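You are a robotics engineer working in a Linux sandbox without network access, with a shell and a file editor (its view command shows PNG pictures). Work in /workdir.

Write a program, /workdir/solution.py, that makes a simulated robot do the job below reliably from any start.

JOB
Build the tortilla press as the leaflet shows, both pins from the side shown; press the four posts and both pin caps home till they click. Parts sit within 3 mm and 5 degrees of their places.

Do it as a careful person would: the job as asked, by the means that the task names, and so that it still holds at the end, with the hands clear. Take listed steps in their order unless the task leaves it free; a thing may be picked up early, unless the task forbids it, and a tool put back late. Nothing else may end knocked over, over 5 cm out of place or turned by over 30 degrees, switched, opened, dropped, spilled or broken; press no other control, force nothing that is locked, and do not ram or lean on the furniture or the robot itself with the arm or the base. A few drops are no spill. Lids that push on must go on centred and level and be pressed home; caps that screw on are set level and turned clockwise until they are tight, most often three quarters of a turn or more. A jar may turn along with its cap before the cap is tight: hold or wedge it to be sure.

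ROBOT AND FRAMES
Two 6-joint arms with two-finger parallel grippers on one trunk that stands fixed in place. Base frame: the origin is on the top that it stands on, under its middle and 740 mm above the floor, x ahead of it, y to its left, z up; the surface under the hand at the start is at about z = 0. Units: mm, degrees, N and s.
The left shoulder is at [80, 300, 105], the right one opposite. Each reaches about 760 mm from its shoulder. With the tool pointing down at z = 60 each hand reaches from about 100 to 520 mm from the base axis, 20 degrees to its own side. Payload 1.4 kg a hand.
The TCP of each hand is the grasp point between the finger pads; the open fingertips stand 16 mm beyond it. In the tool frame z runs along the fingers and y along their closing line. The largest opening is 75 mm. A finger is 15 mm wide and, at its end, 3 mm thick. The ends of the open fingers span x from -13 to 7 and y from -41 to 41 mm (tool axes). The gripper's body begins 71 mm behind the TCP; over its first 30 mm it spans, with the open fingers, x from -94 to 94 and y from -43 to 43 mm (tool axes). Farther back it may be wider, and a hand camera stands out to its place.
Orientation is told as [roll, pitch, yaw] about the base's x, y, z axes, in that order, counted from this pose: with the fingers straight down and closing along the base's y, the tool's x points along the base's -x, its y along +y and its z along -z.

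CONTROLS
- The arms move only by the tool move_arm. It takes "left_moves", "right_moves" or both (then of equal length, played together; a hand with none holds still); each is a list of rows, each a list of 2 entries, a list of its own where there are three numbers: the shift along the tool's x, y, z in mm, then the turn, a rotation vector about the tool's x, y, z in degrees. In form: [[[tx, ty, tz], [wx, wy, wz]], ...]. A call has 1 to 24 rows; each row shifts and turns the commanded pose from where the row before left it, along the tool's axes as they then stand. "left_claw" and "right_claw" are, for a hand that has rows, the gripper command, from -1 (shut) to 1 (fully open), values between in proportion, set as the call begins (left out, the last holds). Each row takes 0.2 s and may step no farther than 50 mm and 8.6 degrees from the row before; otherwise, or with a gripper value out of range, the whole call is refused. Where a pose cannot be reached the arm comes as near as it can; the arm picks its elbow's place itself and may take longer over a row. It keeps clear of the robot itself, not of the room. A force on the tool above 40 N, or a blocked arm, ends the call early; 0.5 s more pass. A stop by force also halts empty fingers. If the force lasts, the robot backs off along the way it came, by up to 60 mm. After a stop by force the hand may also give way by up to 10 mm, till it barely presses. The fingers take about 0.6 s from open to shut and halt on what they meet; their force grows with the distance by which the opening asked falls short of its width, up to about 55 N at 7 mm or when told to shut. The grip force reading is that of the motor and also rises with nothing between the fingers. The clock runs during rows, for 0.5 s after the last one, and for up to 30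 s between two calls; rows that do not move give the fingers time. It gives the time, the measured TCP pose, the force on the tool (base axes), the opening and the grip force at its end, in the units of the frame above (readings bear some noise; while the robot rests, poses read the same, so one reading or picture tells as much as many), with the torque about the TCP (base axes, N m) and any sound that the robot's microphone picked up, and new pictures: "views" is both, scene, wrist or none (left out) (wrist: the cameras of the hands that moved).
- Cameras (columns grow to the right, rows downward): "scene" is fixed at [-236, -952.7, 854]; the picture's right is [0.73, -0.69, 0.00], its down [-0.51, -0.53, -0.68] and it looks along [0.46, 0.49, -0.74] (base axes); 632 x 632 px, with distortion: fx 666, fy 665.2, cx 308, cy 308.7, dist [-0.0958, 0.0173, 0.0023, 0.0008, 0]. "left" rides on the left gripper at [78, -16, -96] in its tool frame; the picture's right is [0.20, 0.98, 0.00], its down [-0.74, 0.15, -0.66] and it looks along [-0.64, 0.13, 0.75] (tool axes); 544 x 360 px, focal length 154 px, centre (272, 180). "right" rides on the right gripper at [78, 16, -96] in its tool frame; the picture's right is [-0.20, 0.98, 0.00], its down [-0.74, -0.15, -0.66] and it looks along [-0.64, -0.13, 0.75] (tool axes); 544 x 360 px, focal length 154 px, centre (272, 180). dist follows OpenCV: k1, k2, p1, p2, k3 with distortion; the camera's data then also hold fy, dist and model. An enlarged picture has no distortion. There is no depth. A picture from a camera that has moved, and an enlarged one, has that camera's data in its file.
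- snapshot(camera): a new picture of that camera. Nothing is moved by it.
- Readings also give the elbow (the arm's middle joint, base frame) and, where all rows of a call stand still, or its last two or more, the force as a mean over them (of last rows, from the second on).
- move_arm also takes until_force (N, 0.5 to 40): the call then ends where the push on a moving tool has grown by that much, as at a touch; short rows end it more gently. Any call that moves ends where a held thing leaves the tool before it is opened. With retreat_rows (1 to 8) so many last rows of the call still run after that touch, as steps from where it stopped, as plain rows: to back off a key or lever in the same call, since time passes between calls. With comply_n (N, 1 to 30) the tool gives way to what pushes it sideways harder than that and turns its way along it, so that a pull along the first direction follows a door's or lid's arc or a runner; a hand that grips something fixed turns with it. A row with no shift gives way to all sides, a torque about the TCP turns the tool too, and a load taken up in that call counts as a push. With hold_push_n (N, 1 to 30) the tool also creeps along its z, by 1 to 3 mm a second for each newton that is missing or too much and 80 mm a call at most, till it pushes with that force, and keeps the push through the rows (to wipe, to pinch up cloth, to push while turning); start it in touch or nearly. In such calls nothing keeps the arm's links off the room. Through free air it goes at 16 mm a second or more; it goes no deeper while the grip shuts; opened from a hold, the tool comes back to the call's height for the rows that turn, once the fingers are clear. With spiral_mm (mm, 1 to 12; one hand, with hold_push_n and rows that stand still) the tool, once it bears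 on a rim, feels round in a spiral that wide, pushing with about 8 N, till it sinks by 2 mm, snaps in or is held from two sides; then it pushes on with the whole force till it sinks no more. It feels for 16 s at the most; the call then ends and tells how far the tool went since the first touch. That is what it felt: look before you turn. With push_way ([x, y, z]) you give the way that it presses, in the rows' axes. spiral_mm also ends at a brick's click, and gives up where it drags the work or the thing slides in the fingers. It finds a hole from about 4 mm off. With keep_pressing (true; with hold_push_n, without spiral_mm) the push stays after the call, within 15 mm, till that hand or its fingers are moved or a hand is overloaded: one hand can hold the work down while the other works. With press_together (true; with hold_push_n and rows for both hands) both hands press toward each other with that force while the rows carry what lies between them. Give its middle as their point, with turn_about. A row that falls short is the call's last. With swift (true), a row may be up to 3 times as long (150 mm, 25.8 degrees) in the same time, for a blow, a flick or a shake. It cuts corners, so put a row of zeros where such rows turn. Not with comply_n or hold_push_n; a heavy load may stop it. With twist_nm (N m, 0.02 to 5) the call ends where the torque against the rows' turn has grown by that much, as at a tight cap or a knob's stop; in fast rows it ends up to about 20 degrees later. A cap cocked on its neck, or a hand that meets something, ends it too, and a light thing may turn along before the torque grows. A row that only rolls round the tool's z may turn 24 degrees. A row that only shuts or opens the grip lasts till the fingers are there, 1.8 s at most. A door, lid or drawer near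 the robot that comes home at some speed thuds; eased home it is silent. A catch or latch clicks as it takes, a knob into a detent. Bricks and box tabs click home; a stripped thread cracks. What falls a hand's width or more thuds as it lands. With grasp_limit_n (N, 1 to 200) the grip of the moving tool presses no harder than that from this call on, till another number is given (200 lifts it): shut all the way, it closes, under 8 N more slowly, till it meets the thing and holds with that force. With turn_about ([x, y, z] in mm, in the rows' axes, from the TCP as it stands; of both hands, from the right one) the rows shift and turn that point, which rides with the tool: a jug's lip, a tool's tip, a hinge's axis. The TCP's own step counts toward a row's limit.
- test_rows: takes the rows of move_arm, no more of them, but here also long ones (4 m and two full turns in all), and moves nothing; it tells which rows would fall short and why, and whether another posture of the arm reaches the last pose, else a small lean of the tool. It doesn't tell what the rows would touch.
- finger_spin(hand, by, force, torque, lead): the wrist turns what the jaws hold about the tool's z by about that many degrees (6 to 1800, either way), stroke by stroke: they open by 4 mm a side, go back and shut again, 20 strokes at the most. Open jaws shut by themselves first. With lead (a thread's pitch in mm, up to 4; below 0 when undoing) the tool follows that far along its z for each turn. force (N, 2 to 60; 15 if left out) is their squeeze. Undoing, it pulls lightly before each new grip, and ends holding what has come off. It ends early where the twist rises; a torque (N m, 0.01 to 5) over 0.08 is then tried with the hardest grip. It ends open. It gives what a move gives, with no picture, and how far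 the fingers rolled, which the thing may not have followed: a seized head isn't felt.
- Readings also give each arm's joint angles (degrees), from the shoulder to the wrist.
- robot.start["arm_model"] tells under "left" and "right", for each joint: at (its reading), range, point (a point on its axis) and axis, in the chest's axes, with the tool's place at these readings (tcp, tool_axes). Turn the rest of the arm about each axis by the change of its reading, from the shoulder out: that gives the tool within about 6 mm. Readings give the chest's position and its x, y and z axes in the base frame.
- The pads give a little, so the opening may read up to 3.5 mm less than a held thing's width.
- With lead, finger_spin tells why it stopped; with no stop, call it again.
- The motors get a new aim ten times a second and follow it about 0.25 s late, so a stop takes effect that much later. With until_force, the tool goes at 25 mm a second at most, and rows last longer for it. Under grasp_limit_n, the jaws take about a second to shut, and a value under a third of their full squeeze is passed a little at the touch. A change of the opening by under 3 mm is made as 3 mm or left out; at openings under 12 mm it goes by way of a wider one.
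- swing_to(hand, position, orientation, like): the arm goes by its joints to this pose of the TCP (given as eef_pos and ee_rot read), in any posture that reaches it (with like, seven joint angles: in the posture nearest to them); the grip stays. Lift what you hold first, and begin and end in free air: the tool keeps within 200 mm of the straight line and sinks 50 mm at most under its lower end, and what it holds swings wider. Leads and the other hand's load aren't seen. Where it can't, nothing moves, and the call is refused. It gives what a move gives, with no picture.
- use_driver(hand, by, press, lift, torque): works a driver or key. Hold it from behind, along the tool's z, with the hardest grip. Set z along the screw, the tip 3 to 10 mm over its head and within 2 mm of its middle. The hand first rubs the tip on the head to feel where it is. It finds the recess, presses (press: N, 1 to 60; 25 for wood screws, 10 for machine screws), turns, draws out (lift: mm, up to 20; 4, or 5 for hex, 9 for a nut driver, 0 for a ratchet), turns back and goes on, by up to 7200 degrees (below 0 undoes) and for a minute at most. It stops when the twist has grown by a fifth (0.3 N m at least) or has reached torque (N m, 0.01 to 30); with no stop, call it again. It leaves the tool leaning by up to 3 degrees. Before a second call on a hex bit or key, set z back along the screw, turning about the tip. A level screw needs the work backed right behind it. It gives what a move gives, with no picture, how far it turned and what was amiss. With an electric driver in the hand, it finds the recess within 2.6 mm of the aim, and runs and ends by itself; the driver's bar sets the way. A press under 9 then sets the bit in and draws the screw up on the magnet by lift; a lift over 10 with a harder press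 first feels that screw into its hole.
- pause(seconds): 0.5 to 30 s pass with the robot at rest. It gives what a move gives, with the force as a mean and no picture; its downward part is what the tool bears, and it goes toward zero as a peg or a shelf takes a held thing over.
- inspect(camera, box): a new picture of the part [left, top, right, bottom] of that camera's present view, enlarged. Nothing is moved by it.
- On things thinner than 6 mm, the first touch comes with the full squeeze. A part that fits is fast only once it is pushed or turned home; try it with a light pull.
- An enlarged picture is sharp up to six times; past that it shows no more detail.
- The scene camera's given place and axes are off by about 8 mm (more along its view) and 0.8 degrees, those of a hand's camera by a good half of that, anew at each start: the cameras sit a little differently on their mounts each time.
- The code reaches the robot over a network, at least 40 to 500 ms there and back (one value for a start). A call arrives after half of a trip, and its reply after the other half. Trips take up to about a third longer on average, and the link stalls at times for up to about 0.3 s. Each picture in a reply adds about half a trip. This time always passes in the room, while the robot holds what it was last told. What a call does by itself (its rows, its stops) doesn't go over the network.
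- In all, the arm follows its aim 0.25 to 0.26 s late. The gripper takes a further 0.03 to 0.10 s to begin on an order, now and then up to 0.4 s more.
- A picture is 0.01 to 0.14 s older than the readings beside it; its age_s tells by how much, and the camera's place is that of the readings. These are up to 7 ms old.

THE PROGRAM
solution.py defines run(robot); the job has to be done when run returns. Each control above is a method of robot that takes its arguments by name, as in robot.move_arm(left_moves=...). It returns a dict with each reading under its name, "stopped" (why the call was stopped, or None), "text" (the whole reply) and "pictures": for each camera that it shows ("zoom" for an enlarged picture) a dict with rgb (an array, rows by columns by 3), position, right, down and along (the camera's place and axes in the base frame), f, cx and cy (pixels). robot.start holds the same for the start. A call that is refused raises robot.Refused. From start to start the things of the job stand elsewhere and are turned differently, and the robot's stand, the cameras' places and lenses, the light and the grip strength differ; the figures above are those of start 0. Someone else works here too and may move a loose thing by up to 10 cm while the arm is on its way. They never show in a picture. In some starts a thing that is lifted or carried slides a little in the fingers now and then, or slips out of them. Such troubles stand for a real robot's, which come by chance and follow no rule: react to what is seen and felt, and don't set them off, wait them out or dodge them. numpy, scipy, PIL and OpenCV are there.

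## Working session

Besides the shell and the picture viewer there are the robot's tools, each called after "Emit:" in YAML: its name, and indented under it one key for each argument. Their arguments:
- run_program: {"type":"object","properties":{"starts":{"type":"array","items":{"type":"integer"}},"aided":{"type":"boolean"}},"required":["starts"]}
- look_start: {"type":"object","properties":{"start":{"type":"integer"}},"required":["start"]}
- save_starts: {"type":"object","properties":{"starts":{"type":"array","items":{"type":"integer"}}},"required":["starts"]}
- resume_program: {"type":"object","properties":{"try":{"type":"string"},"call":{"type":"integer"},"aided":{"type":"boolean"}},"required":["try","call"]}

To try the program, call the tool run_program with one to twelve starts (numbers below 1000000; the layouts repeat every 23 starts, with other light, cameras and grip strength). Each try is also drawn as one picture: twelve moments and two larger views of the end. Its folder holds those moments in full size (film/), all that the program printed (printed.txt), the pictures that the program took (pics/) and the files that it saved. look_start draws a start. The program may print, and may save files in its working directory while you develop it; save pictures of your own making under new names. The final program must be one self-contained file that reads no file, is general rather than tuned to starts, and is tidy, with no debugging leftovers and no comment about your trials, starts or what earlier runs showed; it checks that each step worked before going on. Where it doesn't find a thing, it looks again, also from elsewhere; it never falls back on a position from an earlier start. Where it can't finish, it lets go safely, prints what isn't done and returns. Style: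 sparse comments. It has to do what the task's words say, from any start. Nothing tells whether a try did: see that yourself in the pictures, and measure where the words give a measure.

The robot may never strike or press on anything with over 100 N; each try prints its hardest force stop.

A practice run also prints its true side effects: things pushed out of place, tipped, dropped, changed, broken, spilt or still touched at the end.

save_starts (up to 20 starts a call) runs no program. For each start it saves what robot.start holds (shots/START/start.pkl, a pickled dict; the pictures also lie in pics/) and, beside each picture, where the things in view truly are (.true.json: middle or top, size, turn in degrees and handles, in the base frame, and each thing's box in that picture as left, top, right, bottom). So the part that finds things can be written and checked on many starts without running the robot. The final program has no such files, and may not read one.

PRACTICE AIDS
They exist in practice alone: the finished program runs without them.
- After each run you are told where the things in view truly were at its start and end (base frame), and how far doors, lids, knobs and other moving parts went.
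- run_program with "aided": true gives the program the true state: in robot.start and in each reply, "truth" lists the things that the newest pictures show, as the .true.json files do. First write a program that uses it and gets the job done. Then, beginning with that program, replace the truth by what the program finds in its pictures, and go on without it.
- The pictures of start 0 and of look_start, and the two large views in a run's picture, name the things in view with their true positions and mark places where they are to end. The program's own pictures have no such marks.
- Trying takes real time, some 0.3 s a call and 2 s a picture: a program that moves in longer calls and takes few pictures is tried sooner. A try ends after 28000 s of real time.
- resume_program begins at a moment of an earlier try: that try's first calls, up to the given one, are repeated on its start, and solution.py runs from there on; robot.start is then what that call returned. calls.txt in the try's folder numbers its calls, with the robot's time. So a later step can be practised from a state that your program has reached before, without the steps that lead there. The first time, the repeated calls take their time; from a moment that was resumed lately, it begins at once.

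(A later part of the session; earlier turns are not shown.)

```bash
cd /workdir && cat src/h_plan.py; sed -n 1,230p src/i_job.py
```

```text
Grasp = namedtuple("Grasp", "T width opening cost")
Transfer = namedtuple("Transfer", "arm grasp source target")


def grasp(point, closing, approach, width, cost=0.0, spare=13):
    """The tool's pose on a part, with the pads' middle at the point."""
    y, z = unit(closing), unit(approach)
    return Grasp(pose(np.column_stack([np.cross(y, z), y, z]), point) @ inv(Cell.PAD), width, min(width + spare, 75), cost)


def post_grasps(width, height):
    out = []
    for flip in (-1, 1):
        for closing, face, across, depth in ((X, Y, width, 8), (Y, X, 16, width / 2)):
            for angle in np.arange(-180, 180, 7.5):
                back = np.cos(np.radians(angle)) * Z + np.sin(np.radians(angle)) * face
                aside = face * np.clip(2 * back @ face, -1, 1) * max(11.3 - depth, 0)
                out.append(grasp(aside + (height - 11) * Z, flip * closing, -back, across, 0.3 * (across == 16)))
                if 35 < abs(angle) < 145:
                    out.append(grasp(aside + height / 2 * Z, flip * closing, -back, across))
                if abs(abs(angle) - 90) < 20 or abs(angle) > 130:
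                    out += [grasp(aside + z * Z, flip * closing, -back, across, 1.5, 7) for z in (9, height - 8)]
        if height < 66:
            out += [grasp(3.3 * side * Y + height / 2 * Z, flip * Z, -side * Y + lean * X, height, 1.0, 11)
                    for side in (-1, 1) for lean in (-0.3, 0, 0.3)]
    return out


def bar_grasps(middle, z, offsets):
    return [grasp((middle + dx, 0, z), flip * Y, rot(Y * tilt) @ -Z, 30, (dx / 25) ** 2, 16)
            for flip in (-1, 1) for tilt in range(-45, 46, 5) for dx in offsets]


def fitting(shape, grasps):
    """The grasps in which the open gripper keeps off the part itself."""
    def clear(g):
        balls = gripper_balls(int(g.opening), 0)
        return min((s.distance(apply(g.T, balls[:, :3])) - balls[:, 3]).min() for s in shape.solids) > 4

    return [g for g in grasps if clear(g)]


def pin_grasps():
    return [grasp((0, -2.5, 2.2), flip * X, rot(X * tilt) @ -Z, 18, spare=11) for flip in (-1, 1) for tilt in range(-55, 56, 5)]


def cap_grasps():
    out = []
    for flip in (-1, 1):
        out += [grasp((0, 3, 2.2), flip * X, rot(X * tilt) @ -Z, 18, spare=11) for tilt in range(-55, 56, 5)]
        out += [grasp((0, 4.5, 3.5), flip * X, rot(X * tilt) @ -Z, 18, 0.5, 11) for tilt in range(-65, -39, 5)]
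        out += [grasp((0, -4.5, 3.5), flip * X, rot(X * tilt) @ -Z, 18, 0.5, 11) for tilt in range(40, 66, 5)]
        out += [grasp(4.2 * Z, flip * Y, rot(Y * tilt) @ -Z, 18, abs(tilt) / 40, 11) for tilt in (-20, 0, 20)]
    return out


def head_pushes():
    """Poses in which the shut fingers bear on a pin's head with a broad face rather than with their sharp tips."""
    def bearing(yaw, lean, touch, height=0.0, cost=0.0):
        return Grasp(pose(rot(X * lean) @ rot(Z * yaw) @ DOWN, (0, -8, height)) @ shift(*np.negative(touch)), 0, 0, cost)

    out = [bearing(90, 42, (-15.4, 0, 6))]
    for yaw, side in ((0, 1), (180, -1)):
        out += [bearing(yaw, 10, (-3, 4.8 * side, 4)), bearing(yaw, -3, (-3, 6.1 * side, -4), 8.9, 2.0)]
    return out


def spun(T, angles):
    """Poses of a round part that differ only by a turn about its axis."""
    y = T[:3, 1]
    x = unit(np.cross(y, Z)) if abs(y[2]) < 0.9 else T[:3, 0]
    return [pose(np.column_stack([x, y, np.cross(x, y)]), T[:3, 3]) @ pose(rot(Y * a)) for a in angles]


class Station:
    """Equivalent poses of a part, the way in and the push beyond (room offsets), and a price on tool poses."""

    def __init__(self, poses, ways=((0, 0, 40),), push=(0, 0, 0), cost=0.0, price=None, on=None):
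        self.poses, self.ways, self.push, self.cost, self.price, self.on = np.array(poses), ways, push, cost, price, on
        self.opening, self.force, self.helper = 75, None, []

    def postures(self, arm, tool):
        """The joint angles of an arm that pushes here: as they are, and as they are asked for."""
        return [arm.loaded(tool, self.poses[0, :3, 3], share * self.force) for share in (0, 1)]


def tilt_of(tools):
    return np.degrees(np.arccos(np.clip(-tools[..., 2, 2], -1, 1)))


class Planner:
    """Finds the cheapest series of up to four pick-and-place transfers; clearances are checked as needed."""
    EXTREMES = np.array([(78, 0, -96, 18), (-92, 30, -45, 0), (-92, -30, -45, 0), (-44, 0, -180, 40)], float)
    TRANSFER = 7.0

    def __init__(self, cell, part, grasps, stations, failed=()):
        self.cell, self.part, self.grasps, self.stations, self.failed = cell, part, grasps, stations, failed
        self.frames = np.array([g.T for g in grasps])
        self.costs = [np.hstack([self.posture_costs(arm, s) for arm in cell.arms]) for s in stations]
        self.checked = set()

    def posture_costs(self, arm, station):
        tools = station.poses[:, None] @ self.frames
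        cost = (tilt_of(tools) / 45) ** 2 + station.cost
        for way in [station.push, *station.ways]:
            q = arm.rough_joints(shift(*way) @ tools)
            slack = arm.chain.slack(q)
            extra = (np.maximum(13 - slack, 0) / 6) ** 2 + (np.maximum(75 - q[..., 2], 0) / 30) ** 2
            cost = cost + np.where(slack < 2, np.inf, extra) / (1 + len(station.ways))
        for T in [T for culprit, T in self.failed if culprit is arm]:
            near = np.linalg.norm(tools[..., :3, 3] - T[:3, 3], axis=-1) < 30
            cost = cost + 2.5 * (near & ((tools[..., :3, :3] * T[:3, :3]).sum((-1, -2)) > 2.96))
        low = (tools[..., 2, :3] @ self.EXTREMES[:, :3].T + tools[..., 2, 3:] - self.EXTREMES[:, 3]).min(-1)
        return np.where((low < 6) | (tilt_of(tools) > 68), np.inf, cost + (station.price(arm, tools) if station.price else 0))

    def check(self, s, k):
        """Adds the cost of tight clearance to a choice; true if that had been done already."""
        v = self.costs[s][:, k].argmin()
        if (s, v, k) in self.checked:
            return True
        self.checked.add((s, v, k))
        station, arm, g = self.stations[s], self.cell.arms[k // len(self.grasps)], self.grasps[k % len(self.grasps)]
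        tool = station.poses[v] @ g.T
        opening = min(g.opening, station.opening)
        states = [(w, opening) for w in (0 * Z, *station.ways, np.array(station.ways[0]) / 2)] + [(0 * Z, g.width)]
        room = np.min([self.cell.room(arm, shift(*w) @ tool, gap, [self.part]) for w, gap in states], 0)
        other, own = self.cell.other(arm), arm.balls(tool, opening, arm.rough_joints(tool))
        company = [other.balls(other.true_pose(q, other.errors), 40, q) for q in (self.cell.rests[other], *station.helper[:1])]
        tips, rest = room[:24].min(), min(room[24:].min(), *(self.cell.spacing(own, balls) / 24 for balls in company))
        cost = 6 * max(1.0 - tips, 0) ** 2 + 4 * max(1.5 - rest, 0) ** 2 + 20 * (min(tips, rest) < 0.5)
        if station.force is not None:
            cost += self.strain(arm, station.postures(arm, tool)[1], station.helper[1:])
        cramped = min(np.linalg.norm(tool[:2, 3] - solid.centre[:2]) for solid in self.cell.stand.shape.solids) < 220
        self.costs[s][v, k] += cost if min(tips, rest) > 0.1 and (not cramped or arm.can_hold(tool)) else np.inf
        return False

    def strain(self, arm, q, helper):
        """The price of a push: what is asked of the joints for it has to lie in their ranges and clear of the helper."""
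        def body(arm, q):
            centres, radii = arm.balls(arm.chain.tool(q), 10, q)
            return centres[radii > 0], radii[radii > 0]

        overlaps = [-5 - self.cell.spacing(body(arm, q), body(self.cell.other(arm), p)) for p in helper]
        beyond = np.maximum(Chain.ENDS[0] - q, q - Chain.ENDS[1]).max()
        return (max(beyond + 3, 0) / 2) ** 2 + (max([0, *overlaps]) / 4) ** 2

    def solve(self):
        """Station 0 is where the part is and the last one where it has to go."""
        own = np.tile([g.cost + self.TRANSFER for g in self.grasps], 2)
        C = np.array([c.min(0) for c in self.costs])
        for _ in range(6000):
            at, layers = np.where(np.arange(len(C)) == 0, 0, np.inf), []
            for _ in range(4):
                taking = at[:-1, None] + C[:-1]
                putting = taking.min(0) + own + C
                at = putting.min(1)
                layers.append((at[-1], taking, putting))
            depth = int(np.argmin([layer[0] for layer in layers]))
            self.total = layers[depth][0]
            if not np.isfinite(self.total):
                break
            steps, target = [], len(C) - 1
            for _, taking, putting in layers[depth::-1]:
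                k = putting[target].argmin()
                steps.insert(0, (taking[:, k].argmin(), k, target))
                target = steps[0][0]
            touched = [(s, k) for a, k, b in steps for s in (a, b)]
            if all([self.check(s, k) for s, k in touched]):
                n = len(self.grasps)
                return [Transfer(self.cell.arms[k // n], self.grasps[k % n], self.chosen(a, k), self.chosen(b, k)) for a, k, b in steps]
            for s, k in touched:
                C[s, k] = self.costs[s][:, k].min()
        raise Trouble(f"no hand can bring the {self.part.name} to its place")

    def chosen(self, s, k):
        return self.stations[s], self.stations[s].poses[self.costs[s][:, k].argmin()]


ROUND, SPINS = ("pin", "cap"), range(-45, 46, 15)
FIRM = 38.0


class Missing(Trouble):
    """A part was not found in a whole search."""


class Builder:
    def __init__(self, cell):
        self.cell, self.survey = cell, Survey(cell)
        self.base = next(t for t in self.survey.missing if t.name == "base")
        self.failed, self.aimed, self.taken, self.pins, self.caught = [], None, None, {}, False

    def find(self, name):
        """The nearest loose part of that name; it is looked for if none is known."""
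        for again in (True, False):
            parts = [t for t in self.cell.named(name) if not t.built]
            if parts and self.base in self.cell.things:
                return min(parts, key=lambda t: np.linalg.norm(t.middle() - self.base.middle()))
            if again:
                self.survey.run(("base", name))
        raise Missing(f"the {'base' if parts else name} cannot be found")

    def bar(self, name):
        return next((t for t in self.cell.named(name) if t.built), None) or self.find(name)

    @staticmethod
    def holds(arm):
        return arm.width - 5 < arm.gap < arm.width + 3

    def check_grip(self, arm):
        if not self.holds(arm):
            raise Lost(arm.held)

    def prepare(self):
        for arm in self.cell.arms:
            found = self.cell.find_fingers(arm)
            self.cell.park(arm)
            if not found:
                self.cell.find_fingers(arm)
        self.survey.run(PARTS, thorough=True)
        self.find("base")

    def withdraw(self):
        """Empties the hands and takes them out of the way."""
        for arm in self.cell.arms:
            arm.aim, part = arm.read, arm.held
            if part and part.built:
                self.let_go(arm, self.taken[1], self.base, None)
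            elif part:
                self.put_back(arm)
                arm.held = None
                self.survey.forget(part)
            if arm.hand.T[2, 3] < 150:
                arm.lift(45)
        for arm in self.cell.arms:
            self.cell.park(arm)

    def put_back(self, arm):
        """Returns a part to where it was taken from, or else sets it down below the hand, as long as it is held."""
        tool, opening = self.taken
        if arm.gap > 5:
            arm.lift(55)
        if arm.gap > 5:
            try:
                self.cell.park(self.cell.other(arm))
                self.cell.travel(arm, backed(tool, 40))
            except Trouble:
                tool = shift(0, 0, -self.cell.drop(arm.held)) @ arm.hand.T
        for height, pace in ((10, 12), (0, 4)):
            if arm.gap > 5:
                arm.glide(backed(tool, height), pace, touching=not height)
        if arm.gap > 5:
            self.let_go(arm, opening, None, None)

    def recover(self, trouble):
        """Gives up what is no longer certain, and looks for it anew."""
        self.failed += [self.aimed] * bool(self.aimed)
        self.aimed = None
        self.withdraw()
        if isinstance(trouble, Lost):
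            thing = trouble.thing
            thing.built &= thing.name not in BARS or BARS[thing.name].x in self.pins
            self.survey.forget(self.base if thing.built else thing)
        if isinstance(trouble, Missing):
            for thing in [t for t in self.cell.things if not t.built and t.name not in ("base", "leaflet")]:
                self.survey.forget(thing)
        self.survey.run()
        self.find("base")

    def pick(self, part, step, lift):
        """Takes a part, unless a close look shows that the plan does not suit it."""
        cell, arm, g, planned = self.cell, step.arm, step.grasp, part.T
        on_part = inv(part.T) @ step.source[1] @ g.T
        resting = [part.parent, part] if part.parent else [part]
        self.aimed = arm, part.T @ on_part
        cell.park(cell.other(arm))
        cell.travel(arm, backed(part.T @ on_part, 40), g.opening)
        for height in (22, 22, None):
            aimed = inv(arm.hand.T) @ part.T
            cell.observe(arm, resting, part.corners(), 45 if part.parent else 14)
            distance, angle = apart(planned @ on_part, part.T @ on_part)
            if distance > 12 or angle > 12 or not arm.can_hold(part.T @ on_part):
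                return False
            distance, angle = apart(aimed @ on_part, inv(arm.hand.T) @ part.T @ on_part)
            if distance < 4 and angle < 3 or height is None:
                break
            arm.settle(backed(part.T @ on_part, height))
        arm.settle(backed(part.T @ on_part, 18))
        arm.settle(part.T @ on_part, 8, 2)
        arm.set_gap(0)
        self.taken = arm.hand.T, g.opening
        slip = (inv(arm.hand.T) @ part.T @ on_part)[:3, 3]
        arm.held, arm.width = part, g.width
        arm.grip = arm.first_grip = shift(slip[0], 0, slip[2]) @ inv(g.T)
        part.parent = part.floor = None
        self.check_grip(arm)
        if lift:
            arm.lift(lift)
            arm.loosen(2 * (part.name in BARS))
            self.check_grip(arm)
        return True

    def let_go(self, arm, opening, parent, floor):
        part, arm.held = arm.held, None
        part.parent, part.floor, part.doubt = parent, floor, Part.PUT
        arm.set_gap(opening)
        arm.lift(40)
        part.level()

    def put_down(self, part, step):
        cell, arm, (station, target) = self.cell, step.arm, step.target
        floor, was = apply(target, part.shape.corners())[:, 2].min(), self.base.T
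        cell.travel(arm, shift(0, 0, 40) @ target @ inv(arm.grip))
        for height in (8, None):
            self.check_grip(arm)
            if station.on:
                cell.observe(arm, [self.base], np.vstack([part.corners(), apply(target, part.shape.corners())]), 45)
                target, was = self.base.T @ inv(was) @ target, self.base.T
            if height:
                arm.settle(shift(0, 0, height) @ target @ inv(arm.grip), 12)
        arm.glide(shift(0, 0, -0.8) @ target @ inv(arm.grip), 3, touching=True)
        self.let_go(arm, step.grasp.opening, station.on, floor)

    def vacant(self, part, poses, margin):
        """Which of the poses leave room all round the part, on whatever it would lie."""
        P = np.vstack([part.shape.corners(), part.shape.edges[::25, :3]]) @ poses[:, :3, :3].transpose(0, 2, 1) + poses[:, None, :3, 3]
        floor, room = P[..., 2].min(), np.full(P.shape[:2], np.inf)
        P[..., 2] = floor + 5
        for thing in [t for t in self.cell.things if t is not part] + [self.cell.stand]:
            for solid in thing.shape.solids:
                if apply(thing.T, solid.corners)[:, 2].max() > floor + 3:
                    room = np.minimum(room, solid.distance(apply(inv(thing.T), P)))
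        return room.min(1) > margin

    def post_stations(self, post):
        width, height, _ = POSTS[post.name]
        standing = [flat(x, y, yaw, DECK) for x, y in ((-25, -55), (-25, 0), (-25, 55), (25, -55), (25, 55)) for yaw in range(0, 180, 20)]
        lying = [flat(0, y, yaw, DECK + z) @ pose(rot(turn)) @ shift(0, 0, -height / 2) for y in (-50, 0, 50)
                 for z, turn, step in ((8, 90 * X, 20), (width / 2, 90 * Y, 30)) for yaw in range(0, 360, step)]
        poses = self.base.T @ np.array(standing + lying)
        return [Station([T, T @ HALF_TURN], on=self.base) for T in poses[self.vacant(post, poses, 10)]]

    def table_stations(self, part):
        """Free places among the known things where a large part can be laid down, turned."""
        known = ConvexHull(np.vstack([t.corners()[:, :2] for t in self.cell.things])).equations
        grid, out = table_grid(15), []
        grid = grid[((grid[:, :2] @ known[:, :2].T + known[:, 2]).max(1) < -40) & (np.linalg.norm(grid - part.T[:3, 3], axis=1) < 260)]
        for yaw in range(0, 360, 30):
            poses = np.array([flat(x, y, yaw) for x, y, _ in sorted(grid, key=lambda p: np.linalg.norm(p - part.T[:3, 3]))])
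            for margin in (18, 8):
                poses_left = poses[self.vacant(part, poses, margin)]
                while len(poses_left):
                    T = poses_left[0]
                    out.append(Station([T], cost=apart(T, part.T)[0] / 150 + (margin < 18)))
                    poses_left = poses_left[np.linalg.norm(poses_left[:, :3, 3] - T[:3, 3], axis=1) > 70]
        return out

    def plan(self, part, grasps, stations):
        """The fingers turn a round part freely about its axis, and they right a post that lies askew."""
        poses = spun(part.T, SPINS) if part.name in ROUND else [part.T]
        if part.name in POSTS and part.floor is None:
            poses = [part.T @ pose(rot(Z * turn)) for turn in range(-20, 21, 10)]
        return Planner(self.cell, part, grasps, [Station(poses), *stations], self.failed).solve()

    def look_closely(self, part):
        arm = self.cell.overlook(part.middle(), 280)
        if arm:
            part.doubt = np.maximum(part.doubt, Part.PUT)
            self.cell.observe(arm, [part.parent, part] if part.parent else [part], part.corners(), 45)

    def fetch(self, part, grasps, stations, goal, lift=38):
        """Takes up a part, if need be by way of other places, till a hand holds it as its goal needs."""
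        for _ in range(9):
            try:
                step, *later = self.plan(part, grasps, [*(stations(part) if lift else []), goal])
            except Trouble:
                self.look_closely(part)
                raise
            if self.pick(part, step, lift):
                self.aimed = step.arm, step.target[1] @ step.grasp.T
                if not later:
                    return step
                self.put_down(part, step)
        raise Trouble(f"the {part.name} cannot be taken in the right way")

    def miss(self, part, seat, point=(0, 0, 0)):
        """How far a point of the part is from where it is in the seat, in the axes of the base."""
        return apply(inv(self.base.T) @ part.T, point) - apply(seat, point)

    def fit_post(self, name, side):
        cell, base, (width, height, x) = self.cell, self.base, POSTS[name]
        post = self.find(name)
        seat = shift(x, side * POST_Y, DECK - SOCKET_DEPTH)
        step = self.fetch(post, post_grasps(width, height), self.post_stations, Station(
            [base.T @ seat, base.T @ seat @ HALF_TURN], [(0, 0, 45)], price=lambda arm, tools: (tilt_of(tools) / 9) ** 2))
        arm = step.arm
        if step.target[1][:3, 0] @ base.T[:3, 0] < 0:
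            seat = seat @ HALF_TURN

        def above(z):
            return base.T @ shift(0, 0, z) @ seat @ inv(arm.grip)

        def off_centre():
            return np.abs(self.miss(post, seat)[:2]).max()

        def look():
```

```bash
cd /workdir && sed -n 231,560p src/i_job.py; cat src/j_run.py
```

```text
            cell.observe(arm, [base], apply(base.T @ seat, [(0, 0, 15), (0, 0, 60)]), 70)

        cell.travel(arm, above(45))
        self.check_grip(arm)
        look()
        for _ in range(14):
            for _ in range(3):
                arm.arrive(above(SOCKET_DEPTH + 4), 12 * Z)
                if off_centre() < 1.2:
                    break
            self.check_grip(arm)
            look()
            if off_centre() < 1.3:
                arm.glide(above(6), 4, touching=True)
                if self.miss(post, seat)[2] < SOCKET_DEPTH - 4.5:
                    break
                look()
        else:
            raise Trouble(f"the {name} does not find its socket")
        if not cell.press({arm: (above(0), apply(base.T @ seat, 0 * Z), -Z)}):
            raise Trouble(f"the {name} does not click")
        self.let_go(arm, step.grasp.opening, base, None)
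        cell.things.remove(post)
        base.shape = base.shape.joined(post.shape, seat)

    def look_at_press(self, arm, *parts):
        cell, base = self.cell, self.base
        focus = np.vstack([t.corners() for t in (base, *parts, arm.held) if t])
        cell.observe(arm, [base, *parts], base.corners(), 10, cell.witness(None, base, focus, 10))

    def crookedness(self, part):
        """How far the hole of the lid or lever is off along the press, and its free end across."""
        bar = BARS[part.name]
        return np.array([self.miss(part, bar.seat, bar.x * X)[0], self.miss(part, bar.seat, -bar.x * X)[1]])

    def roll_in(self, arm, part):
        """Brings a bar between its posts, rolled, so that one lower edge goes in first and guides the other."""
        base, bar = self.base, BARS[part.name]

        def edge(side):
            return np.array([88 * np.sign(bar.x), -15 * side, bar.z - 12 - bar.seat[2, 3]])

        def poised(aside, height, roll=12):
            return shift(0, aside * side, 27 + height) @ bar.seat @ about(edge(side), bar.pitch * Y) @ about(edge(side), roll * side * X)

        def tool(T):
            return base.T @ T @ inv(arm.grip)

        def look(T):
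            self.check_grip(arm)
            self.look_at_press(arm)
            log('  roll', part.name, side, self.miss(part, T, edge(side)).round(1), self.miss(part, T, -edge(side)).round(1), arm.force)
            return self.miss(part, T, edge(side))

        slacks = {}
        for side in (-1, 1):
            slacks[side] = arm.chain.slack(arm.joints_for(tool(poised(0, 0))))
        side = max(slacks, key=slacks.get)
        self.cell.travel(arm, tool(shift(*bar.hover) @ bar.seat))
        look(shift(*bar.hover) @ bar.seat)
        ready, dipped = poised(4.5, bar.clear), poised(4.5, -4.5)
        for _ in range(4):
            for _ in range(6):
                for _ in range(3):
                    arm.arrive(tool(ready), base.T[:3, :3] @ (0.4 * bar.hover[0], 0, 10))
                    if (np.abs(self.miss(part, ready, edge(side))) < (1, 1.6, 3)).all():
                        break
                if (np.abs(look(ready)) < (1.3, 2, 3)).all():
                    break
            arm.glide(tool(dipped), 6, touching=True)
            off = look(dipped)
            if off[2] < 5:
                extra = shift(0, -off[1], -max(off[2], 0))
                arm.trace([tool(extra @ T) for T in (dipped, poised(-4, -4.5), poised(-3.5, -5.5, 0), poised(-1, -14, 0))], 4)
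                if look(poised(0, -14, 0))[2] < 7:
                    return
            arm.glide(tool(ready), 6, touching=True)
        raise Trouble(f"the {part.name} does not go between its posts")

    def set_down(self, arm, part, opening):
        base, bar, fix = self.base, BARS[part.name], np.zeros(2)
        scale = (0.3 if bar.x in self.pins else 1, 0.65)
        for _ in range(4):
            for _ in range(4):
                turn = about(bar.x * X, -np.degrees(fix[1] / bar.x / 2) * Z)
                arm.glide(base.T @ shift(fix[0], 0, 0.3) @ bar.seat @ turn @ inv(arm.grip), 3, touching=True)
                if np.abs(self.crookedness(part) * scale).max() < 0.7:
                    break
                fix = np.clip(fix - self.crookedness(part) * 0.8, -5, 5)
            self.check_grip(arm)
            self.look_at_press(arm)
            log('  set', part.name, fix.round(1), self.crookedness(part).round(1), self.miss(part, bar.seat).round(1), arm.force)
            if np.abs(self.crookedness(part) * scale).max() < 1.1:
                break
        self.let_go(arm, opening, base, None)
        part.doubt = np.array([2, 2, 2, 1, 1, 1.0])
        self.look_at_press(arm, part)

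    def lay(self, name):
        """Lays the lid or the lever between its posts, or puts it straight if it lies there already."""
        base, bar, part = self.base, BARS[name], self.bar(name)
        for tries in range(4):
            off = np.abs(self.miss(part, bar.seat, bar.x * X))
            inside = (off < (9, 3, 5)).all() and apart(part.T, base.T @ bar.seat)[1] < 8
            log('  lay', name, off.round(1), self.crookedness(part).round(1))
            if inside and (np.abs(self.crookedness(part)) < np.add((1.6 + (bar.x in self.pins), 2.6), 0.4 * tries)).all():
                part.built = True
                return
            goal = Station([base.T @ bar.seat], [(0, 0, 40), base.T[:3, :3] @ bar.hover], price=lambda arm, tools: (tilt_of(tools) / 30) ** 2)
            step = self.fetch(part, fitting(part.shape, bar_grasps(*bar.hold)), self.table_stations, goal, 0 if inside else 38)
            if not inside:
                self.roll_in(step.arm, part)
            self.set_down(step.arm, part, step.grasp.opening)
        raise Trouble(f"the {name} does not lie straight")

    def review(self, name):
        """Takes a new look at the lid or the lever, and puts it straight if need be."""
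        cell, part = self.cell, self.bar(name)
        for arm in cell.arms:
            cell.park(arm)
        arm = part.built and cell.overlook(self.base.middle(), 290)
        if arm:
            part.doubt = np.array([1.5, 2.5, 0.5, 0.3, 0.3, 1.2])
            self.look_at_press(arm, part)
        self.lay(name)

    def round_stations(self, part):
        out = []
        rest = shift(0, -30) @ about((0, 7.6, -8.9), -4 * X) if part.name == "pin" else np.eye(4)
        levels = {0: [(x, y) for x in (-80, 0, 80) for y in (-140, 140)]}
        if part.name == "cap":
            levels[DECK + PLATE] = [(x, y) for x in (-35, 35) for y in (-50, 50)]
        for z, spots in levels.items():
            poses = self.base.T @ np.array([flat(x, y, yaw, z + 8.9) @ rest for x, y in spots for yaw in range(0, 360, 30)])
            out += [Station(spun(T, SPINS), cost=1.0 * (z > 0), on=self.base) for T in poses[self.vacant(part, poses, 14)]]
        return out

    def axle_station(self, seat, side, way, sight=1.0, alone=False):
        """A pin or cap at its seat, coming from one side; the hand's camera should look along it."""
        T, out = self.base.T @ seat, side * self.base.T[:3, 1]

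        def price(arm, tools):
            ray = tools[..., :3, :] @ arm.mount[:, 3] - (T[:3, 3] - 40 * out)
            askew = np.degrees(np.arccos(ray @ out / np.linalg.norm(ray, axis=-1)))
            corners = tools[..., None, :3, :] @ np.column_stack([Planner.EXTREMES[:, :3], np.ones(4)])[:, :, None]
            beyond = (Planner.EXTREMES[:, 3] - (corners[..., 0] - self.base.T[:3, 3]) @ out).max(-1)
            fits = (arm.sign * out[1] > 0) & ((sight == 0) | (np.abs(tools[..., :3, 1] @ out) < 0.5)) & (alone | (beyond < -2))
            return np.where(fits, sight * (askew / 45) ** 2, np.inf)

        return Station(spun(T, range(-45, 46, 5)), [way * out, way * out + 35 * Z], -12 * out * (not alone), price=price)

    def spin_of(self, step, seat):
        return seat @ pose(rot(Y * rotvec((self.base.T @ seat)[:3, :3].T @ step.target[1][:3, :3])[1]))

    def look_at_pin(self, arm, seat, eye, play):
        cell, base, pin = self.cell, self.base, arm.held
        self.check_grip(arm)
        focus = np.vstack([pin.corners(), apply(base.T @ seat, (0, 8, 0))])
        witness = cell.witness(eye, base, focus, 70) or eye and cell.witness(None, base, focus, 80)
        cell.observe(arm, [base], focus, 60, witness, play)
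        if witness:
            arm.first_grip = arm.grip
        log('  pin', self.miss(pin, seat).round(1), self.miss(pin, seat, 84 * Y).round(1), arm.force, base.T[:2, 3])

    def aim_pin(self, arm, seat):
        """Puts the tip before the hole. The hand's own camera cannot see the pin's slope, so the other hand watches."""
        cell, base, pin = self.cell, self.base, arm.held
        play = Cell.IN_HAND * (1, 1, 1, 1, 0.45, 1)

        def at(out, up=0):
            return base.T @ shift(0, -out, up) @ seat @ inv(arm.grip)

        cell.travel(arm, at(92, 35))
        self.check_grip(arm)
        shaft = np.vstack([apply(T, np.outer(range(40, 76, 5), Y)) for T in (pin.T, at(85) @ arm.grip)])
        ways = [unit(base.T[:3, :3] @ (x, y, -0.55)) for x in (-1, 1) for y in (-0.9, 0, 0.9)]
        eye = cell.overlook(shaft.mean(0), 330, ways, [cell.other(arm)], (shaft, pin))
        self.look_at_pin(arm, seat, eye, play)
        arm.glide(at(92))
        for tries in range(10):
            arm.arrive(at(81), -12 * base.T[:3, 1])
            self.look_at_pin(arm, seat, eye, play)
            if all(np.hypot(*self.miss(pin, seat, y * Y)[::2]) < most + 0.15 * tries for y, most in ((84, 1.2), (0, 1.8))):
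                break
        return eye

    def slide_pin(self, arm, seat, eye, goal):
        """Moves the pin along the line it is on, wiggling where it sticks, till it stands so far out; true if it does."""
        base, pin, axes = self.base, arm.held, self.base.T[:3, :3].T
        out, stalls = -self.miss(pin, seat)[1], 0
        length, start, read = out - goal, arm.aim, arm.read
        end = start @ inv(arm.aim_for(arm.hand.T)) @ arm.aim_for(shift(*length * axes[1]) @ arm.hand.T)
        while (out - goal) * np.sign(length) > 4 + stalls / 2:
            if stalls == 5:
                return False
            gone = (arm.read - read)[:3, 3] @ axes[1] / length
            stride = min(abs(out - goal) + 1.5, 10 if stalls else 17)
            if stalls:
                arm.send(arm.steps([between(start, end, gone - 2 / abs(length))], 5), touching=True)
                arm.wiggle(between(start, end, gone + stride / abs(length)), (0.7 + 0.8 * stalls) * axes[::2])
            else:
                arm.send(arm.steps([between(start, end, gone + stride / abs(length))], 5), touching=True)
            base.doubt = np.array([2, 4, 0.2, 0.15, 0.15, 1.5])
            self.look_at_pin(arm, seat, eye, np.zeros(6))
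            before, out = out, -self.miss(pin, seat)[1]
            stalls = 0 if (before - out) * np.sign(length) > 0.45 * stride else stalls + 1
        return True

    def fit_pin(self, name):
        """Puts a pin most of the way through; the rest is done together with its cap."""
        if self.failed:
            self.review(name)
        base, pin, x = self.base, self.find("pin"), BARS[name].x
        seat = shift(x, -POST_Y - 15.6, BARS[name].z)

        def inside():
            return all(np.hypot(*self.miss(pin, seat, y * Y)[::2]) < 12 for y in (0, 84)) and self.miss(pin, seat)[1] > -66

        started = inside()
        step = self.fetch(pin, pin_grasps(), self.round_stations, self.axle_station(shift(0, -16) @ seat, -1, 70, alone=True), 0 if started else 38)
        arm, seat = step.arm, self.spin_of(step, seat)
        eye = None if started else self.aim_pin(arm, seat)
        try:
            if not self.slide_pin(arm, seat, eye, 16):
                self.slide_pin(arm, seat, eye, 90)
                raise Trouble("the pin does not go through")
        finally:
            if inside():
                pin.T = base.T @ shift(0, self.miss(pin, seat)[1]) @ seat
                self.let_go(arm, step.grasp.opening, base, None)
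            elif self.holds(arm):
                arm.glide(shift(*-15 * base.T[:3, 1]) @ arm.hand.T, 5, touching=True)
        pin.built, self.pins[x] = True, pin

    def plan_backing(self, pin, home, cap, goal):
        """Chooses how a hand bears against the pin's head so that it and the hand at the cap leave each other room."""
        back = self.axle_station(home, -1, 30, 0)
        back.force, goal.force = FIRM * self.base.T[:3, 1], -FIRM * self.base.T[:3, 1]
        for part, grasps, station, opposite in ((cap, cap_grasps(), goal, back), (pin, head_pushes(), back, goal)):
            step = Planner(self.cell, part, grasps, [station] * 2).solve()[0]
            opposite.helper = station.postures(step.arm, step.target[1] @ step.grasp.T)
        return step.arm, self.spin_of(step, home) @ step.grasp.T

    def fit_cap(self, name):
        cell, base, cap, x, z = self.cell, self.base, self.find("cap"), BARS[name].x, BARS[name].z
        pin = self.pins[x]
        seat, home = shift(x, POST_Y + 18, z), shift(x, -POST_Y - 15.6, z)
        goal = self.axle_station(seat, 1, 25)
        goal.opening = 25
        backer, bearing = self.plan_backing(pin, home, cap, goal)
        step = self.fetch(cap, cap_grasps(), self.round_stations, goal)
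        arm, seat = step.arm, self.spin_of(step, seat)

        def at(out, up=0):
            return base.T @ shift(0, out, up) @ seat @ inv(arm.grip)

        def look():
            self.check_grip(arm)
            focus = np.vstack([cap.corners(), apply(base.T @ seat, (0, -10, 0))])
            cell.observe(arm, [base], focus, 70, cell.witness(None, base, focus, 80))
            log('  cap', self.miss(cap, seat, -9 * Y).round(1), arm.force, backer.force, base.T[:2, 3])

        def backing_at(out, up=0):
            return base.T @ shift(0, -out, up) @ bearing

        def pressed_home():
            for _ in range(10):
                arm.arrive(at(16), 12 * base.T[:3, 1])
                look()
                if np.hypot(*self.miss(cap, seat, -9 * Y)[::2]) < 1.6:
                    break
            arm.glide(at(5), 3, touching=True)
            way = base.T[:3, 1]
            if cell.press({arm: (at(0), apply(base.T @ seat, 0 * Y), -way), backer: (backing_at(0), apply(base.T @ home, -8 * Y), way)}):
                return True
            base.doubt = np.array([3, 4, 0.2, 0.15, 0.15, 1.5])
            arm.glide(at(20), 5, touching=True)

        cell.travel(arm, at(28, 35))
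        look()
        arm.glide(at(28))
        behind = max(9 - self.miss(pin, home)[1], 25)
        cell.travel(backer, backing_at(behind, 30), 0)
        for up in (0, None):
            cell.observe(backer, [base], pin.corners(), 70, cell.witness(None, base, pin.corners(), 80))
            if up is not None:
                backer.settle(backing_at(behind, up), 8, 2)
        backer.glide(backing_at(0), 4, touching=True)
        pin.T = base.T @ home
        try:
            cap.built = any(pressed_home() for _ in range(4))
        finally:
            span = apart(arm.hand.T, backer.hand.T)[0]
            backer.glide(backing_at(25), 8, touching=True)
            self.caught = apart(arm.hand.T, backer.hand.T)[0] < span + 10
            log('  span', apart(arm.hand.T, backer.hand.T)[0] - span)
            if cap.built:
                self.let_go(arm, goal.opening, base, None)
            else:
                arm.glide(at(28), 8, touching=True)
        if self.caught:
            raise Trouble(f"the {backer.side} hand is caught on the pin and stays there")
        if not cap.built:
            raise Trouble("the cap does not click")
        backer.lift(35)

    def steps(self):
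        """The leaflet's steps in their order."""
        out = [("finding the parts", self.prepare, ())]
        out += [(f"the {label} {name}", self.fit_post, (name, side)) for name in POSTS for label, side in (("left", 1), ("right", -1))]
        for name in BARS:
            out += [(f"the {name}", self.lay, (name,)), (f"the {name}'s pin", self.fit_pin, (name,)),
                    (f"the {name}'s cap", self.fit_cap, (name,)), (f"the check of the {name}", self.review, (name,))]
        return out

    def attempt(self, action, arguments=(), recovering=True):
        self.failed, patience, trouble = [], 12, None
        while patience > 0 and not self.caught:
            try:
                if trouble and recovering:
                    self.recover(trouble)
                action(*arguments)
                self.aimed = None
                return True
            except Exception as error:
                print(f"Trouble: {error}.")
                trouble, patience = error, patience - (6 if isinstance(error, Missing) else 1)
        return False


def run(robot):
    builder = Builder(Cell(robot))
    steps = builder.steps()
    while steps and builder.attempt(*steps[0][1:]):
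        steps.pop(0)
    builder.attempt(builder.withdraw, recovering=False)
    print("Not done: " + ", ".join(step[0] for step in steps) + "." if steps else "The press is built.")
```

```bash
cd /workdir && cat dev/hooks.py dev/full.py dev/lg.sh dev/ov.py dev/off.py dev/rp.py; ls runs/039_start124 runs/039_start124/obs | head -40
```

```text
import pickle, time, os, traceback, sys
np.set_printoptions(precision=2, suppress=True, linewidth=200)
LOG = open('log.txt', 'w')
STATE = dict(calls=0, obs=0, t0=time.time(), pics=[])
DUMP = True
cv2.setNumThreads(1)


def log(*a):
    print(f"[{STATE['calls']}]", *a, file=LOG, flush=True)


def _draw(view, things):
    im = np.ascontiguousarray(view.rgb).copy()
    for t in things:
        s = view.samples(t, 5)
        if len(s[0]) < 1: continue
        tr = edge_rows(view, t, s, 0.8)[2]
        for u, w in zip(view.project(apply(t.T, s[0])), tr):
            cv2.circle(im, tuple(int(v) for v in u * 16), 14, (0, 255, 0) if w > .5 else (255, 0, 255), -1, cv2.LINE_AA, 4)
    return im


class Spy:
    def __init__(s, robot):
        s._r = robot; s.start = robot.start; s.Refused = robot.Refused

    def __getattr__(s, n):
        if n.startswith('_'): raise AttributeError(n)
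        f = getattr(s._r, n)

        def g(**k):
            STATE['calls'] += 1
            r = f(**k)
            if n == 'move_arm':
                extra = [l for l in r['text'].split('\n') if not l.startswith(('left_', 'right_', 'chest', 't:', 'left joints', 'right joints'))]
                for h in ('left', 'right'):
                    if h + '_moves' in k:
                        log('   mv', h[0], len(k[h + '_moves']), 't', r['t'], r[h + '_eef_pos'], 'F', r[h + '_force'], 'gap', r[h + '_finger_gap'],
                            {a: np.round(b, 2).tolist() for a, b in k.items() if 'moves' not in a} or '', r['stopped'] or '', extra or '')
            if n == 'test_rows' and ('meet' in r['text'] or 'no clear' in r['text'] or len(k) > 1): log('   test', *[(a[0], len(b)) for a, b in k.items()], r['text'][-150:])
            if n == 'inspect': STATE['pics'] = STATE['pics'][-3:] + [{a: b for a, b in r['pictures']['zoom'].items() if a != 'rgb'}]
            if r.get('truth'): STATE['truth'] = r['truth']
            return r
        return g

    def __getstate__(s): return {}


def _wrap():
    observe, match, zoom, solve, fingers = Cell.observe, Cell.match, Cell.zoom, Planner.solve, Cell.find_fingers
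    os.makedirs('obs', exist_ok=True)
    seen = []

    def zoom2(self, *a, **k):
        v = zoom(self, *a, **k); seen.append(v); return v

    def match2(self, *a, **k):
        r = match(self, *a, **k); STATE['m'].append(f'{r.merit:.2f} {r.agreed:.2f} {r.seen:.2f} {r.worst.name}'); return r

    def observe2(self, arm, resting, focus, margin=10, witness=None, play=Cell.IN_HAND):
        seen.clear(); STATE['m'] = []; STATE['obs'] += 1
        things = resting + [arm.held] * bool(arm.held)
        was = [inv(arm.hand.T) @ t.T for t in things]
        if DUMP:
            with open(f"obs/{STATE['calls'] + 1:04d}.pkl", 'wb') as f: _P(f).dump((self, arm, resting, focus, margin, witness and witness.carrier))
        try:
            return observe(self, arm, resting, focus, margin, witness, play)
        finally:
            log('obs', arm.side[0] + 'w' * bool(witness), STATE['m'], *[f"{t.name}: {twist(inv(w) @ inv(arm.hand.T) @ t.T).round(1)}" for t, w in zip(things, was)])
            for i, v in enumerate(seen + [witness] * bool(witness)):
                cv2.imwrite(f"obs/o{STATE['calls']:04d}_{i}.jpg", _draw(v, things)[:, :, ::-1], [1, 88])
            if DUMP:
                with open(f"obs/{STATE['calls']:04d}.pics", 'wb') as f: pickle.dump(STATE['pics'][-2:], f)

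    def solve2(self):
        t = time.time(); steps = solve(self)
        log('plan', self.part.name, f'{self.total:.1f} {time.time() - t:.1f}s', *[describe(s) for s in steps])
        return steps

    def fingers2(self, arm):
        m = arm.mount; r = fingers(self, arm); log('fingers', arm.side, r, twist(inv(m) @ arm.mount)); return r

    examine, recover = Survey.examine, Builder.recover

    def examine2(self, view, *a, **k):
        t = time.time(); before = list(self.cell.things)
        with open(f"obs/v{STATE['calls']:04d}.pkl", 'wb') as f: _P(f).dump((self, view.carrier, view.mount, dict(f=view.f, cx=view.centre[0] + .5, cy=view.centre[1] + .5)))
        cv2.imwrite(f"obs/v{STATE['calls']:04d}.png", view.rgb[:, :, ::-1])
        import fcntl
        with open('/tmp/off_lock%d' % (os.getpid() % 2 if view.size[0] > 1000 else os.getpid()), 'w') as lock:
            fcntl.flock(lock, fcntl.LOCK_EX); examine(self, view, *a, **k); view.distances = None
        log('examined', view.rgb.shape[:2], f'{time.time() - t:.0f}s', [(t.name, *t.middle().round()[:2].astype(int).tolist()) for t in self.cell.things if t not in before])
        cv2.imwrite(f"obs/o{STATE['calls']:04d}_s.jpg", _draw(view, self.cell.things)[:, :, ::-1], [1, 88])

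    def recover2(self, trouble):
        log('TROUBLE', trouble, [f'{fr.name}:{fr.lineno}' for fr in traceback.extract_tb(trouble.__traceback__)])
        recover(self, trouble)

    Survey.examine, Builder.recover = examine2, recover2
    Cell.observe, Cell.match, Cell.zoom, Planner.solve, Cell.find_fingers = observe2, match2, zoom2, solve2, fingers2


def describe(s):
    a, b = s.source[1] @ s.grasp.T, s.target[1] @ s.grasp.T
    return f"| {s.arm.side[0]} w{s.grasp.width}/{s.grasp.opening} tilt {tilt_of(a) * np.sign(a[2, 0] + 1e-6):.0f}>{tilt_of(b) * np.sign(b[2, 0] + 1e-6):.0f} to {b[:3, 3].round()}"


NAMES = {'press base': 'base', 'press lid': 'lid', 'press lever': 'lever', 'hinge pin': 'pin', 'pin cap': 'cap', 'pin board': 'board', 'post rack': 'rack', 'gift crate': 'crate', 'cactus jelly jar': 'jar', 'tortilla press leaflet': 'leaflet'}


def true_parts(truth):
    out = []
    for t in truth:
        n, (x, y, z), yaw = NAMES.get(t['name'], t['name']), t['centre'], t['yaw']
        if n not in KINDS: continue
        if n in POSTS:
            w, h, _ = POSTS[n]
            T = flat(x, y, yaw + 270, 8) @ pose(rot(X * 90)) @ shift(0, 0, -h / 2) if t['tilt'] > 45 else flat(x, y, yaw + 90, z - h / 2)
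        else:
            T = {'pin': flat(x, y, yaw, z) @ shift(0, -38), 'cap': flat(x, y, yaw + 180, z)}.get(n, flat(x, y, yaw + 90) @ shift({'lid': -13, 'lever': -10.5}.get(n, 0)))
        out.append(Part(n, KINDS[n].shape, T))
        if n not in ROUND: out[-1].floor = 0
    return out


def from_truth(cell, truth):
    cell.things += true_parts(truth)
    if not cell.named('board'):
        p = cell.named('cap')[0]
        cell.things.append(Part('board', KINDS['board'].shape, p.T @ shift(*-np.array(CAP_PLACES[0])))); cell.things[-1].floor = 0
    for p in cell.named('pin') + cell.named('cap'): p.parent = cell.named('board')[0]




class _P(pickle.Pickler):
    def persistent_id(s, o):
        if isinstance(o, type) and globals().get(o.__name__) is o and o.__module__ == __name__: return o.__name__
        if isinstance(o, Shape) and hasattr(o, 'key'): return o.key
        if isinstance(o, Shape) and any(o is k.shape for k in KINDS.values()): return ('_kind', ([n for n, k in KINDS.items() if k.shape is o][0],))
        if isinstance(o, np.ndarray) and o.ndim == 3 and o.dtype == np.uint8: return ('_blank', o.shape)
        if isinstance(o, Spy) or isinstance(o, View) or callable(o) and getattr(o, '__name__', '') in ('<lambda>', 'price'): return 'None'


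class _U(pickle.Unpickler):
    def persistent_load(s, n): return globals().get(n) if isinstance(n, str) else globals()[n[0]](*n[1])


def _kind(n): return KINDS[n].shape


def _blank(*shape): return np.zeros(shape, np.uint8)


def _keyed(n, f):
    def g(*a):
        s = f(*a); s.key = (n, a); return s
    return g


for _n in [n for n in list(globals()) if n.endswith('_shape') and n != 'finger_shape']: globals()[_n] = _keyed(_n, globals()[_n])


def checkpoint(name, obj):
    log('checkpoint', name)
    with open(f'cp_{STATE["calls"]:04d}_{name}.pkl', 'wb') as f: _P(f).dump(obj)


def restore(robot, path):
    import glob
    path = sorted(glob.glob('/workdir/runs/' + path))[-1]
    obj = _U(open(path, 'rb')).load()
    STATE['calls'] = int(os.path.basename(path)[3:7])
    obj[0].cell.robot = Spy(robot)
    for t in obj[0].cell.things: t.name = NAMES.get(t.name, t.name)
    return obj


def _points(*names):
    def wrapped(n, f):
        def g(self, *a):
            checkpoint(n, (self, *a))
            return f(self, *a)
        return g
    for n in names: setattr(Builder, n, wrapped(n, getattr(Builder, n)))


def dev_scene(cell, base):
    v = cell.zoom(None, base.corners(), 40)
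    T = search([v], base, [(shift(*base.middle()), [15, 15, 8, .6, .6, 1.])], 3000)
    cell.scene.T = base.T @ inv(T) @ cell.scene.T
    log('scene', fit([(v, base)], [cell.scene], [Tie(None, cell.scene, shift(*base.middle()), [10, 10, 10, .8, .8, .8])]))
_run = run
def run(robot):
    _wrap(); _points('fit_post', 'lay', 'review', 'fit_pin', 'fit_cap')
    try: _run(Spy(robot))
    except Exception: traceback.print_exc(file=sys.stdout); traceback.print_exc(file=LOG)
    log('END', f"{time.time() - STATE['t0']:.0f}s", f'cpu {time.process_time():.0f}s', 'MB', __import__('resource').getrusage(0).ru_maxrss // 1024)
#!/bin/sh
# lg.sh RUN [from] [to]: the log without plain moves
awk -v a=${2:-0} -v b=${3:-99999} '{n=substr($1,2)+0} n>=a&&n<=b' $(ls -d /workdir/runs/$1* | tail -1)/log.txt | grep -v -E "^\[[0-9]+\]    mv .*gap [0-9.]+ +(\{'(left|right)_claw': [-0-9.]+\})? *$" | sed 's/array//g; s/  */ /g' | cut -c1-${4:-190}
import sys,glob,cv2,numpy as np
d=sorted(glob.glob('/workdir/runs/'+sys.argv[1]+'*'))[-1]
lo,hi=(int(sys.argv[2]),int(sys.argv[3])) if len(sys.argv)>3 else (0,9999)
cols=int(sys.argv[4]) if len(sys.argv)>4 else 3
F=[f for f in sorted(glob.glob(d+'/obs/o[0-9]*.jpg')) if lo<=int(f[-10:-6])<=hi]
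W=min(544,1632//cols); H=W*360//544
o=np.zeros((H*-(-len(F)//cols),W*min(cols,len(F)),3),np.uint8)
for k,f in enumerate(F):
    im=cv2.imread(f); s=min(W/im.shape[1],H/im.shape[0]); im=cv2.resize(im,None,fx=s,fy=s,interpolation=cv2.INTER_AREA)[:H,:W]
    cv2.putText(im,f[-10:-4],(3,14),0,.5,(0,255,255),1)
    o[k//cols*H:k//cols*H+im.shape[0],k%cols*W:k%cols*W+im.shape[1]]=im
cv2.imwrite('/workdir/dev/o.jpg',o,[1,90]); print(d,len(F))
import sys,glob,json,os
os.makedirs('/tmp/off',exist_ok=True); os.chdir('/tmp/off')
exec(compile(''.join(open(f).read() for f in sorted(glob.glob('/workdir/src/*.py')))+open('/workdir/dev/hooks.py').read(),'all','exec'))
class R: start={}; Refused=Exception
exec(open('/workdir/dev/off.py').read())
def replay(run,call):
    """state just before an observe, and the last two zoom pictures"""
    d=sorted(glob.glob('/workdir/runs/'+run+'*'))[-1]
    state=_U(open(f'{d}/obs/{call:04d}.pkl','rb')).load(); metas=pickle.load(open(f'{d}/obs/{call:04d}.pics','rb'))
    J=[(f,json.load(open(f))) for f in glob.glob(d+'/pics/*_zoom.json')]; out=[]
    for m in metas:
        c=[f for f,j in J if np.allclose([j['f'],j['cx'],j['cy'],*j['position'],j['age_s']],[m['f'],m['cx'],m['cy'],*m['position'],m['age_s']],atol=1e-3)]
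        out.append(dict(m,rgb=cv2.imread(c[0][:-4]+'png')[:,:,::-1].copy()))
    return state,out
def sheet(ims,cols=3,W=544):
    H=max(int(i.shape[0]*W/i.shape[1]) for i in ims); o=np.zeros((H*-(-len(ims)//cols),W*min(cols,len(ims)),3),np.uint8)
    for k,im in enumerate(ims):
        im=cv2.resize(im,(W,int(im.shape[0]*W/im.shape[1])),interpolation=cv2.INTER_AREA); o[k//cols*H:k//cols*H+im.shape[0],k%cols*W:k%cols*W+W]=im
    cv2.imwrite('/workdir/dev/o.jpg',o[:,:,::-1],[1,90])
runs/039_start124:
calls.txt
cp_0133_fit_post.pkl
cp_0197_fit_post.pkl
cp_0276_fit_post.pkl
cp_0304_fit_post.pkl
cp_0352_lay.pkl
cp_0403_fit_pin.pkl
cp_0445_fit_cap.pkl
cp_0511_review.pkl
cp_0521_lay.pkl
cp_0566_fit_pin.pkl
cp_0608_fit_cap.pkl
cp_0675_review.pkl
cp_0685_lay.pkl
film
film.png
log.txt
obs
pics
printed.txt
solution.py

runs/039_start124/obs:
0023.pics
0023.pkl
0031.pics
0031.pkl
0039.pics
0039.pkl
0048.pics
0048.pkl
0057.pics
0057.pkl
0065.pics
0065.pkl
0073.pics
0073.pkl
0081.pics
0081.pkl
```

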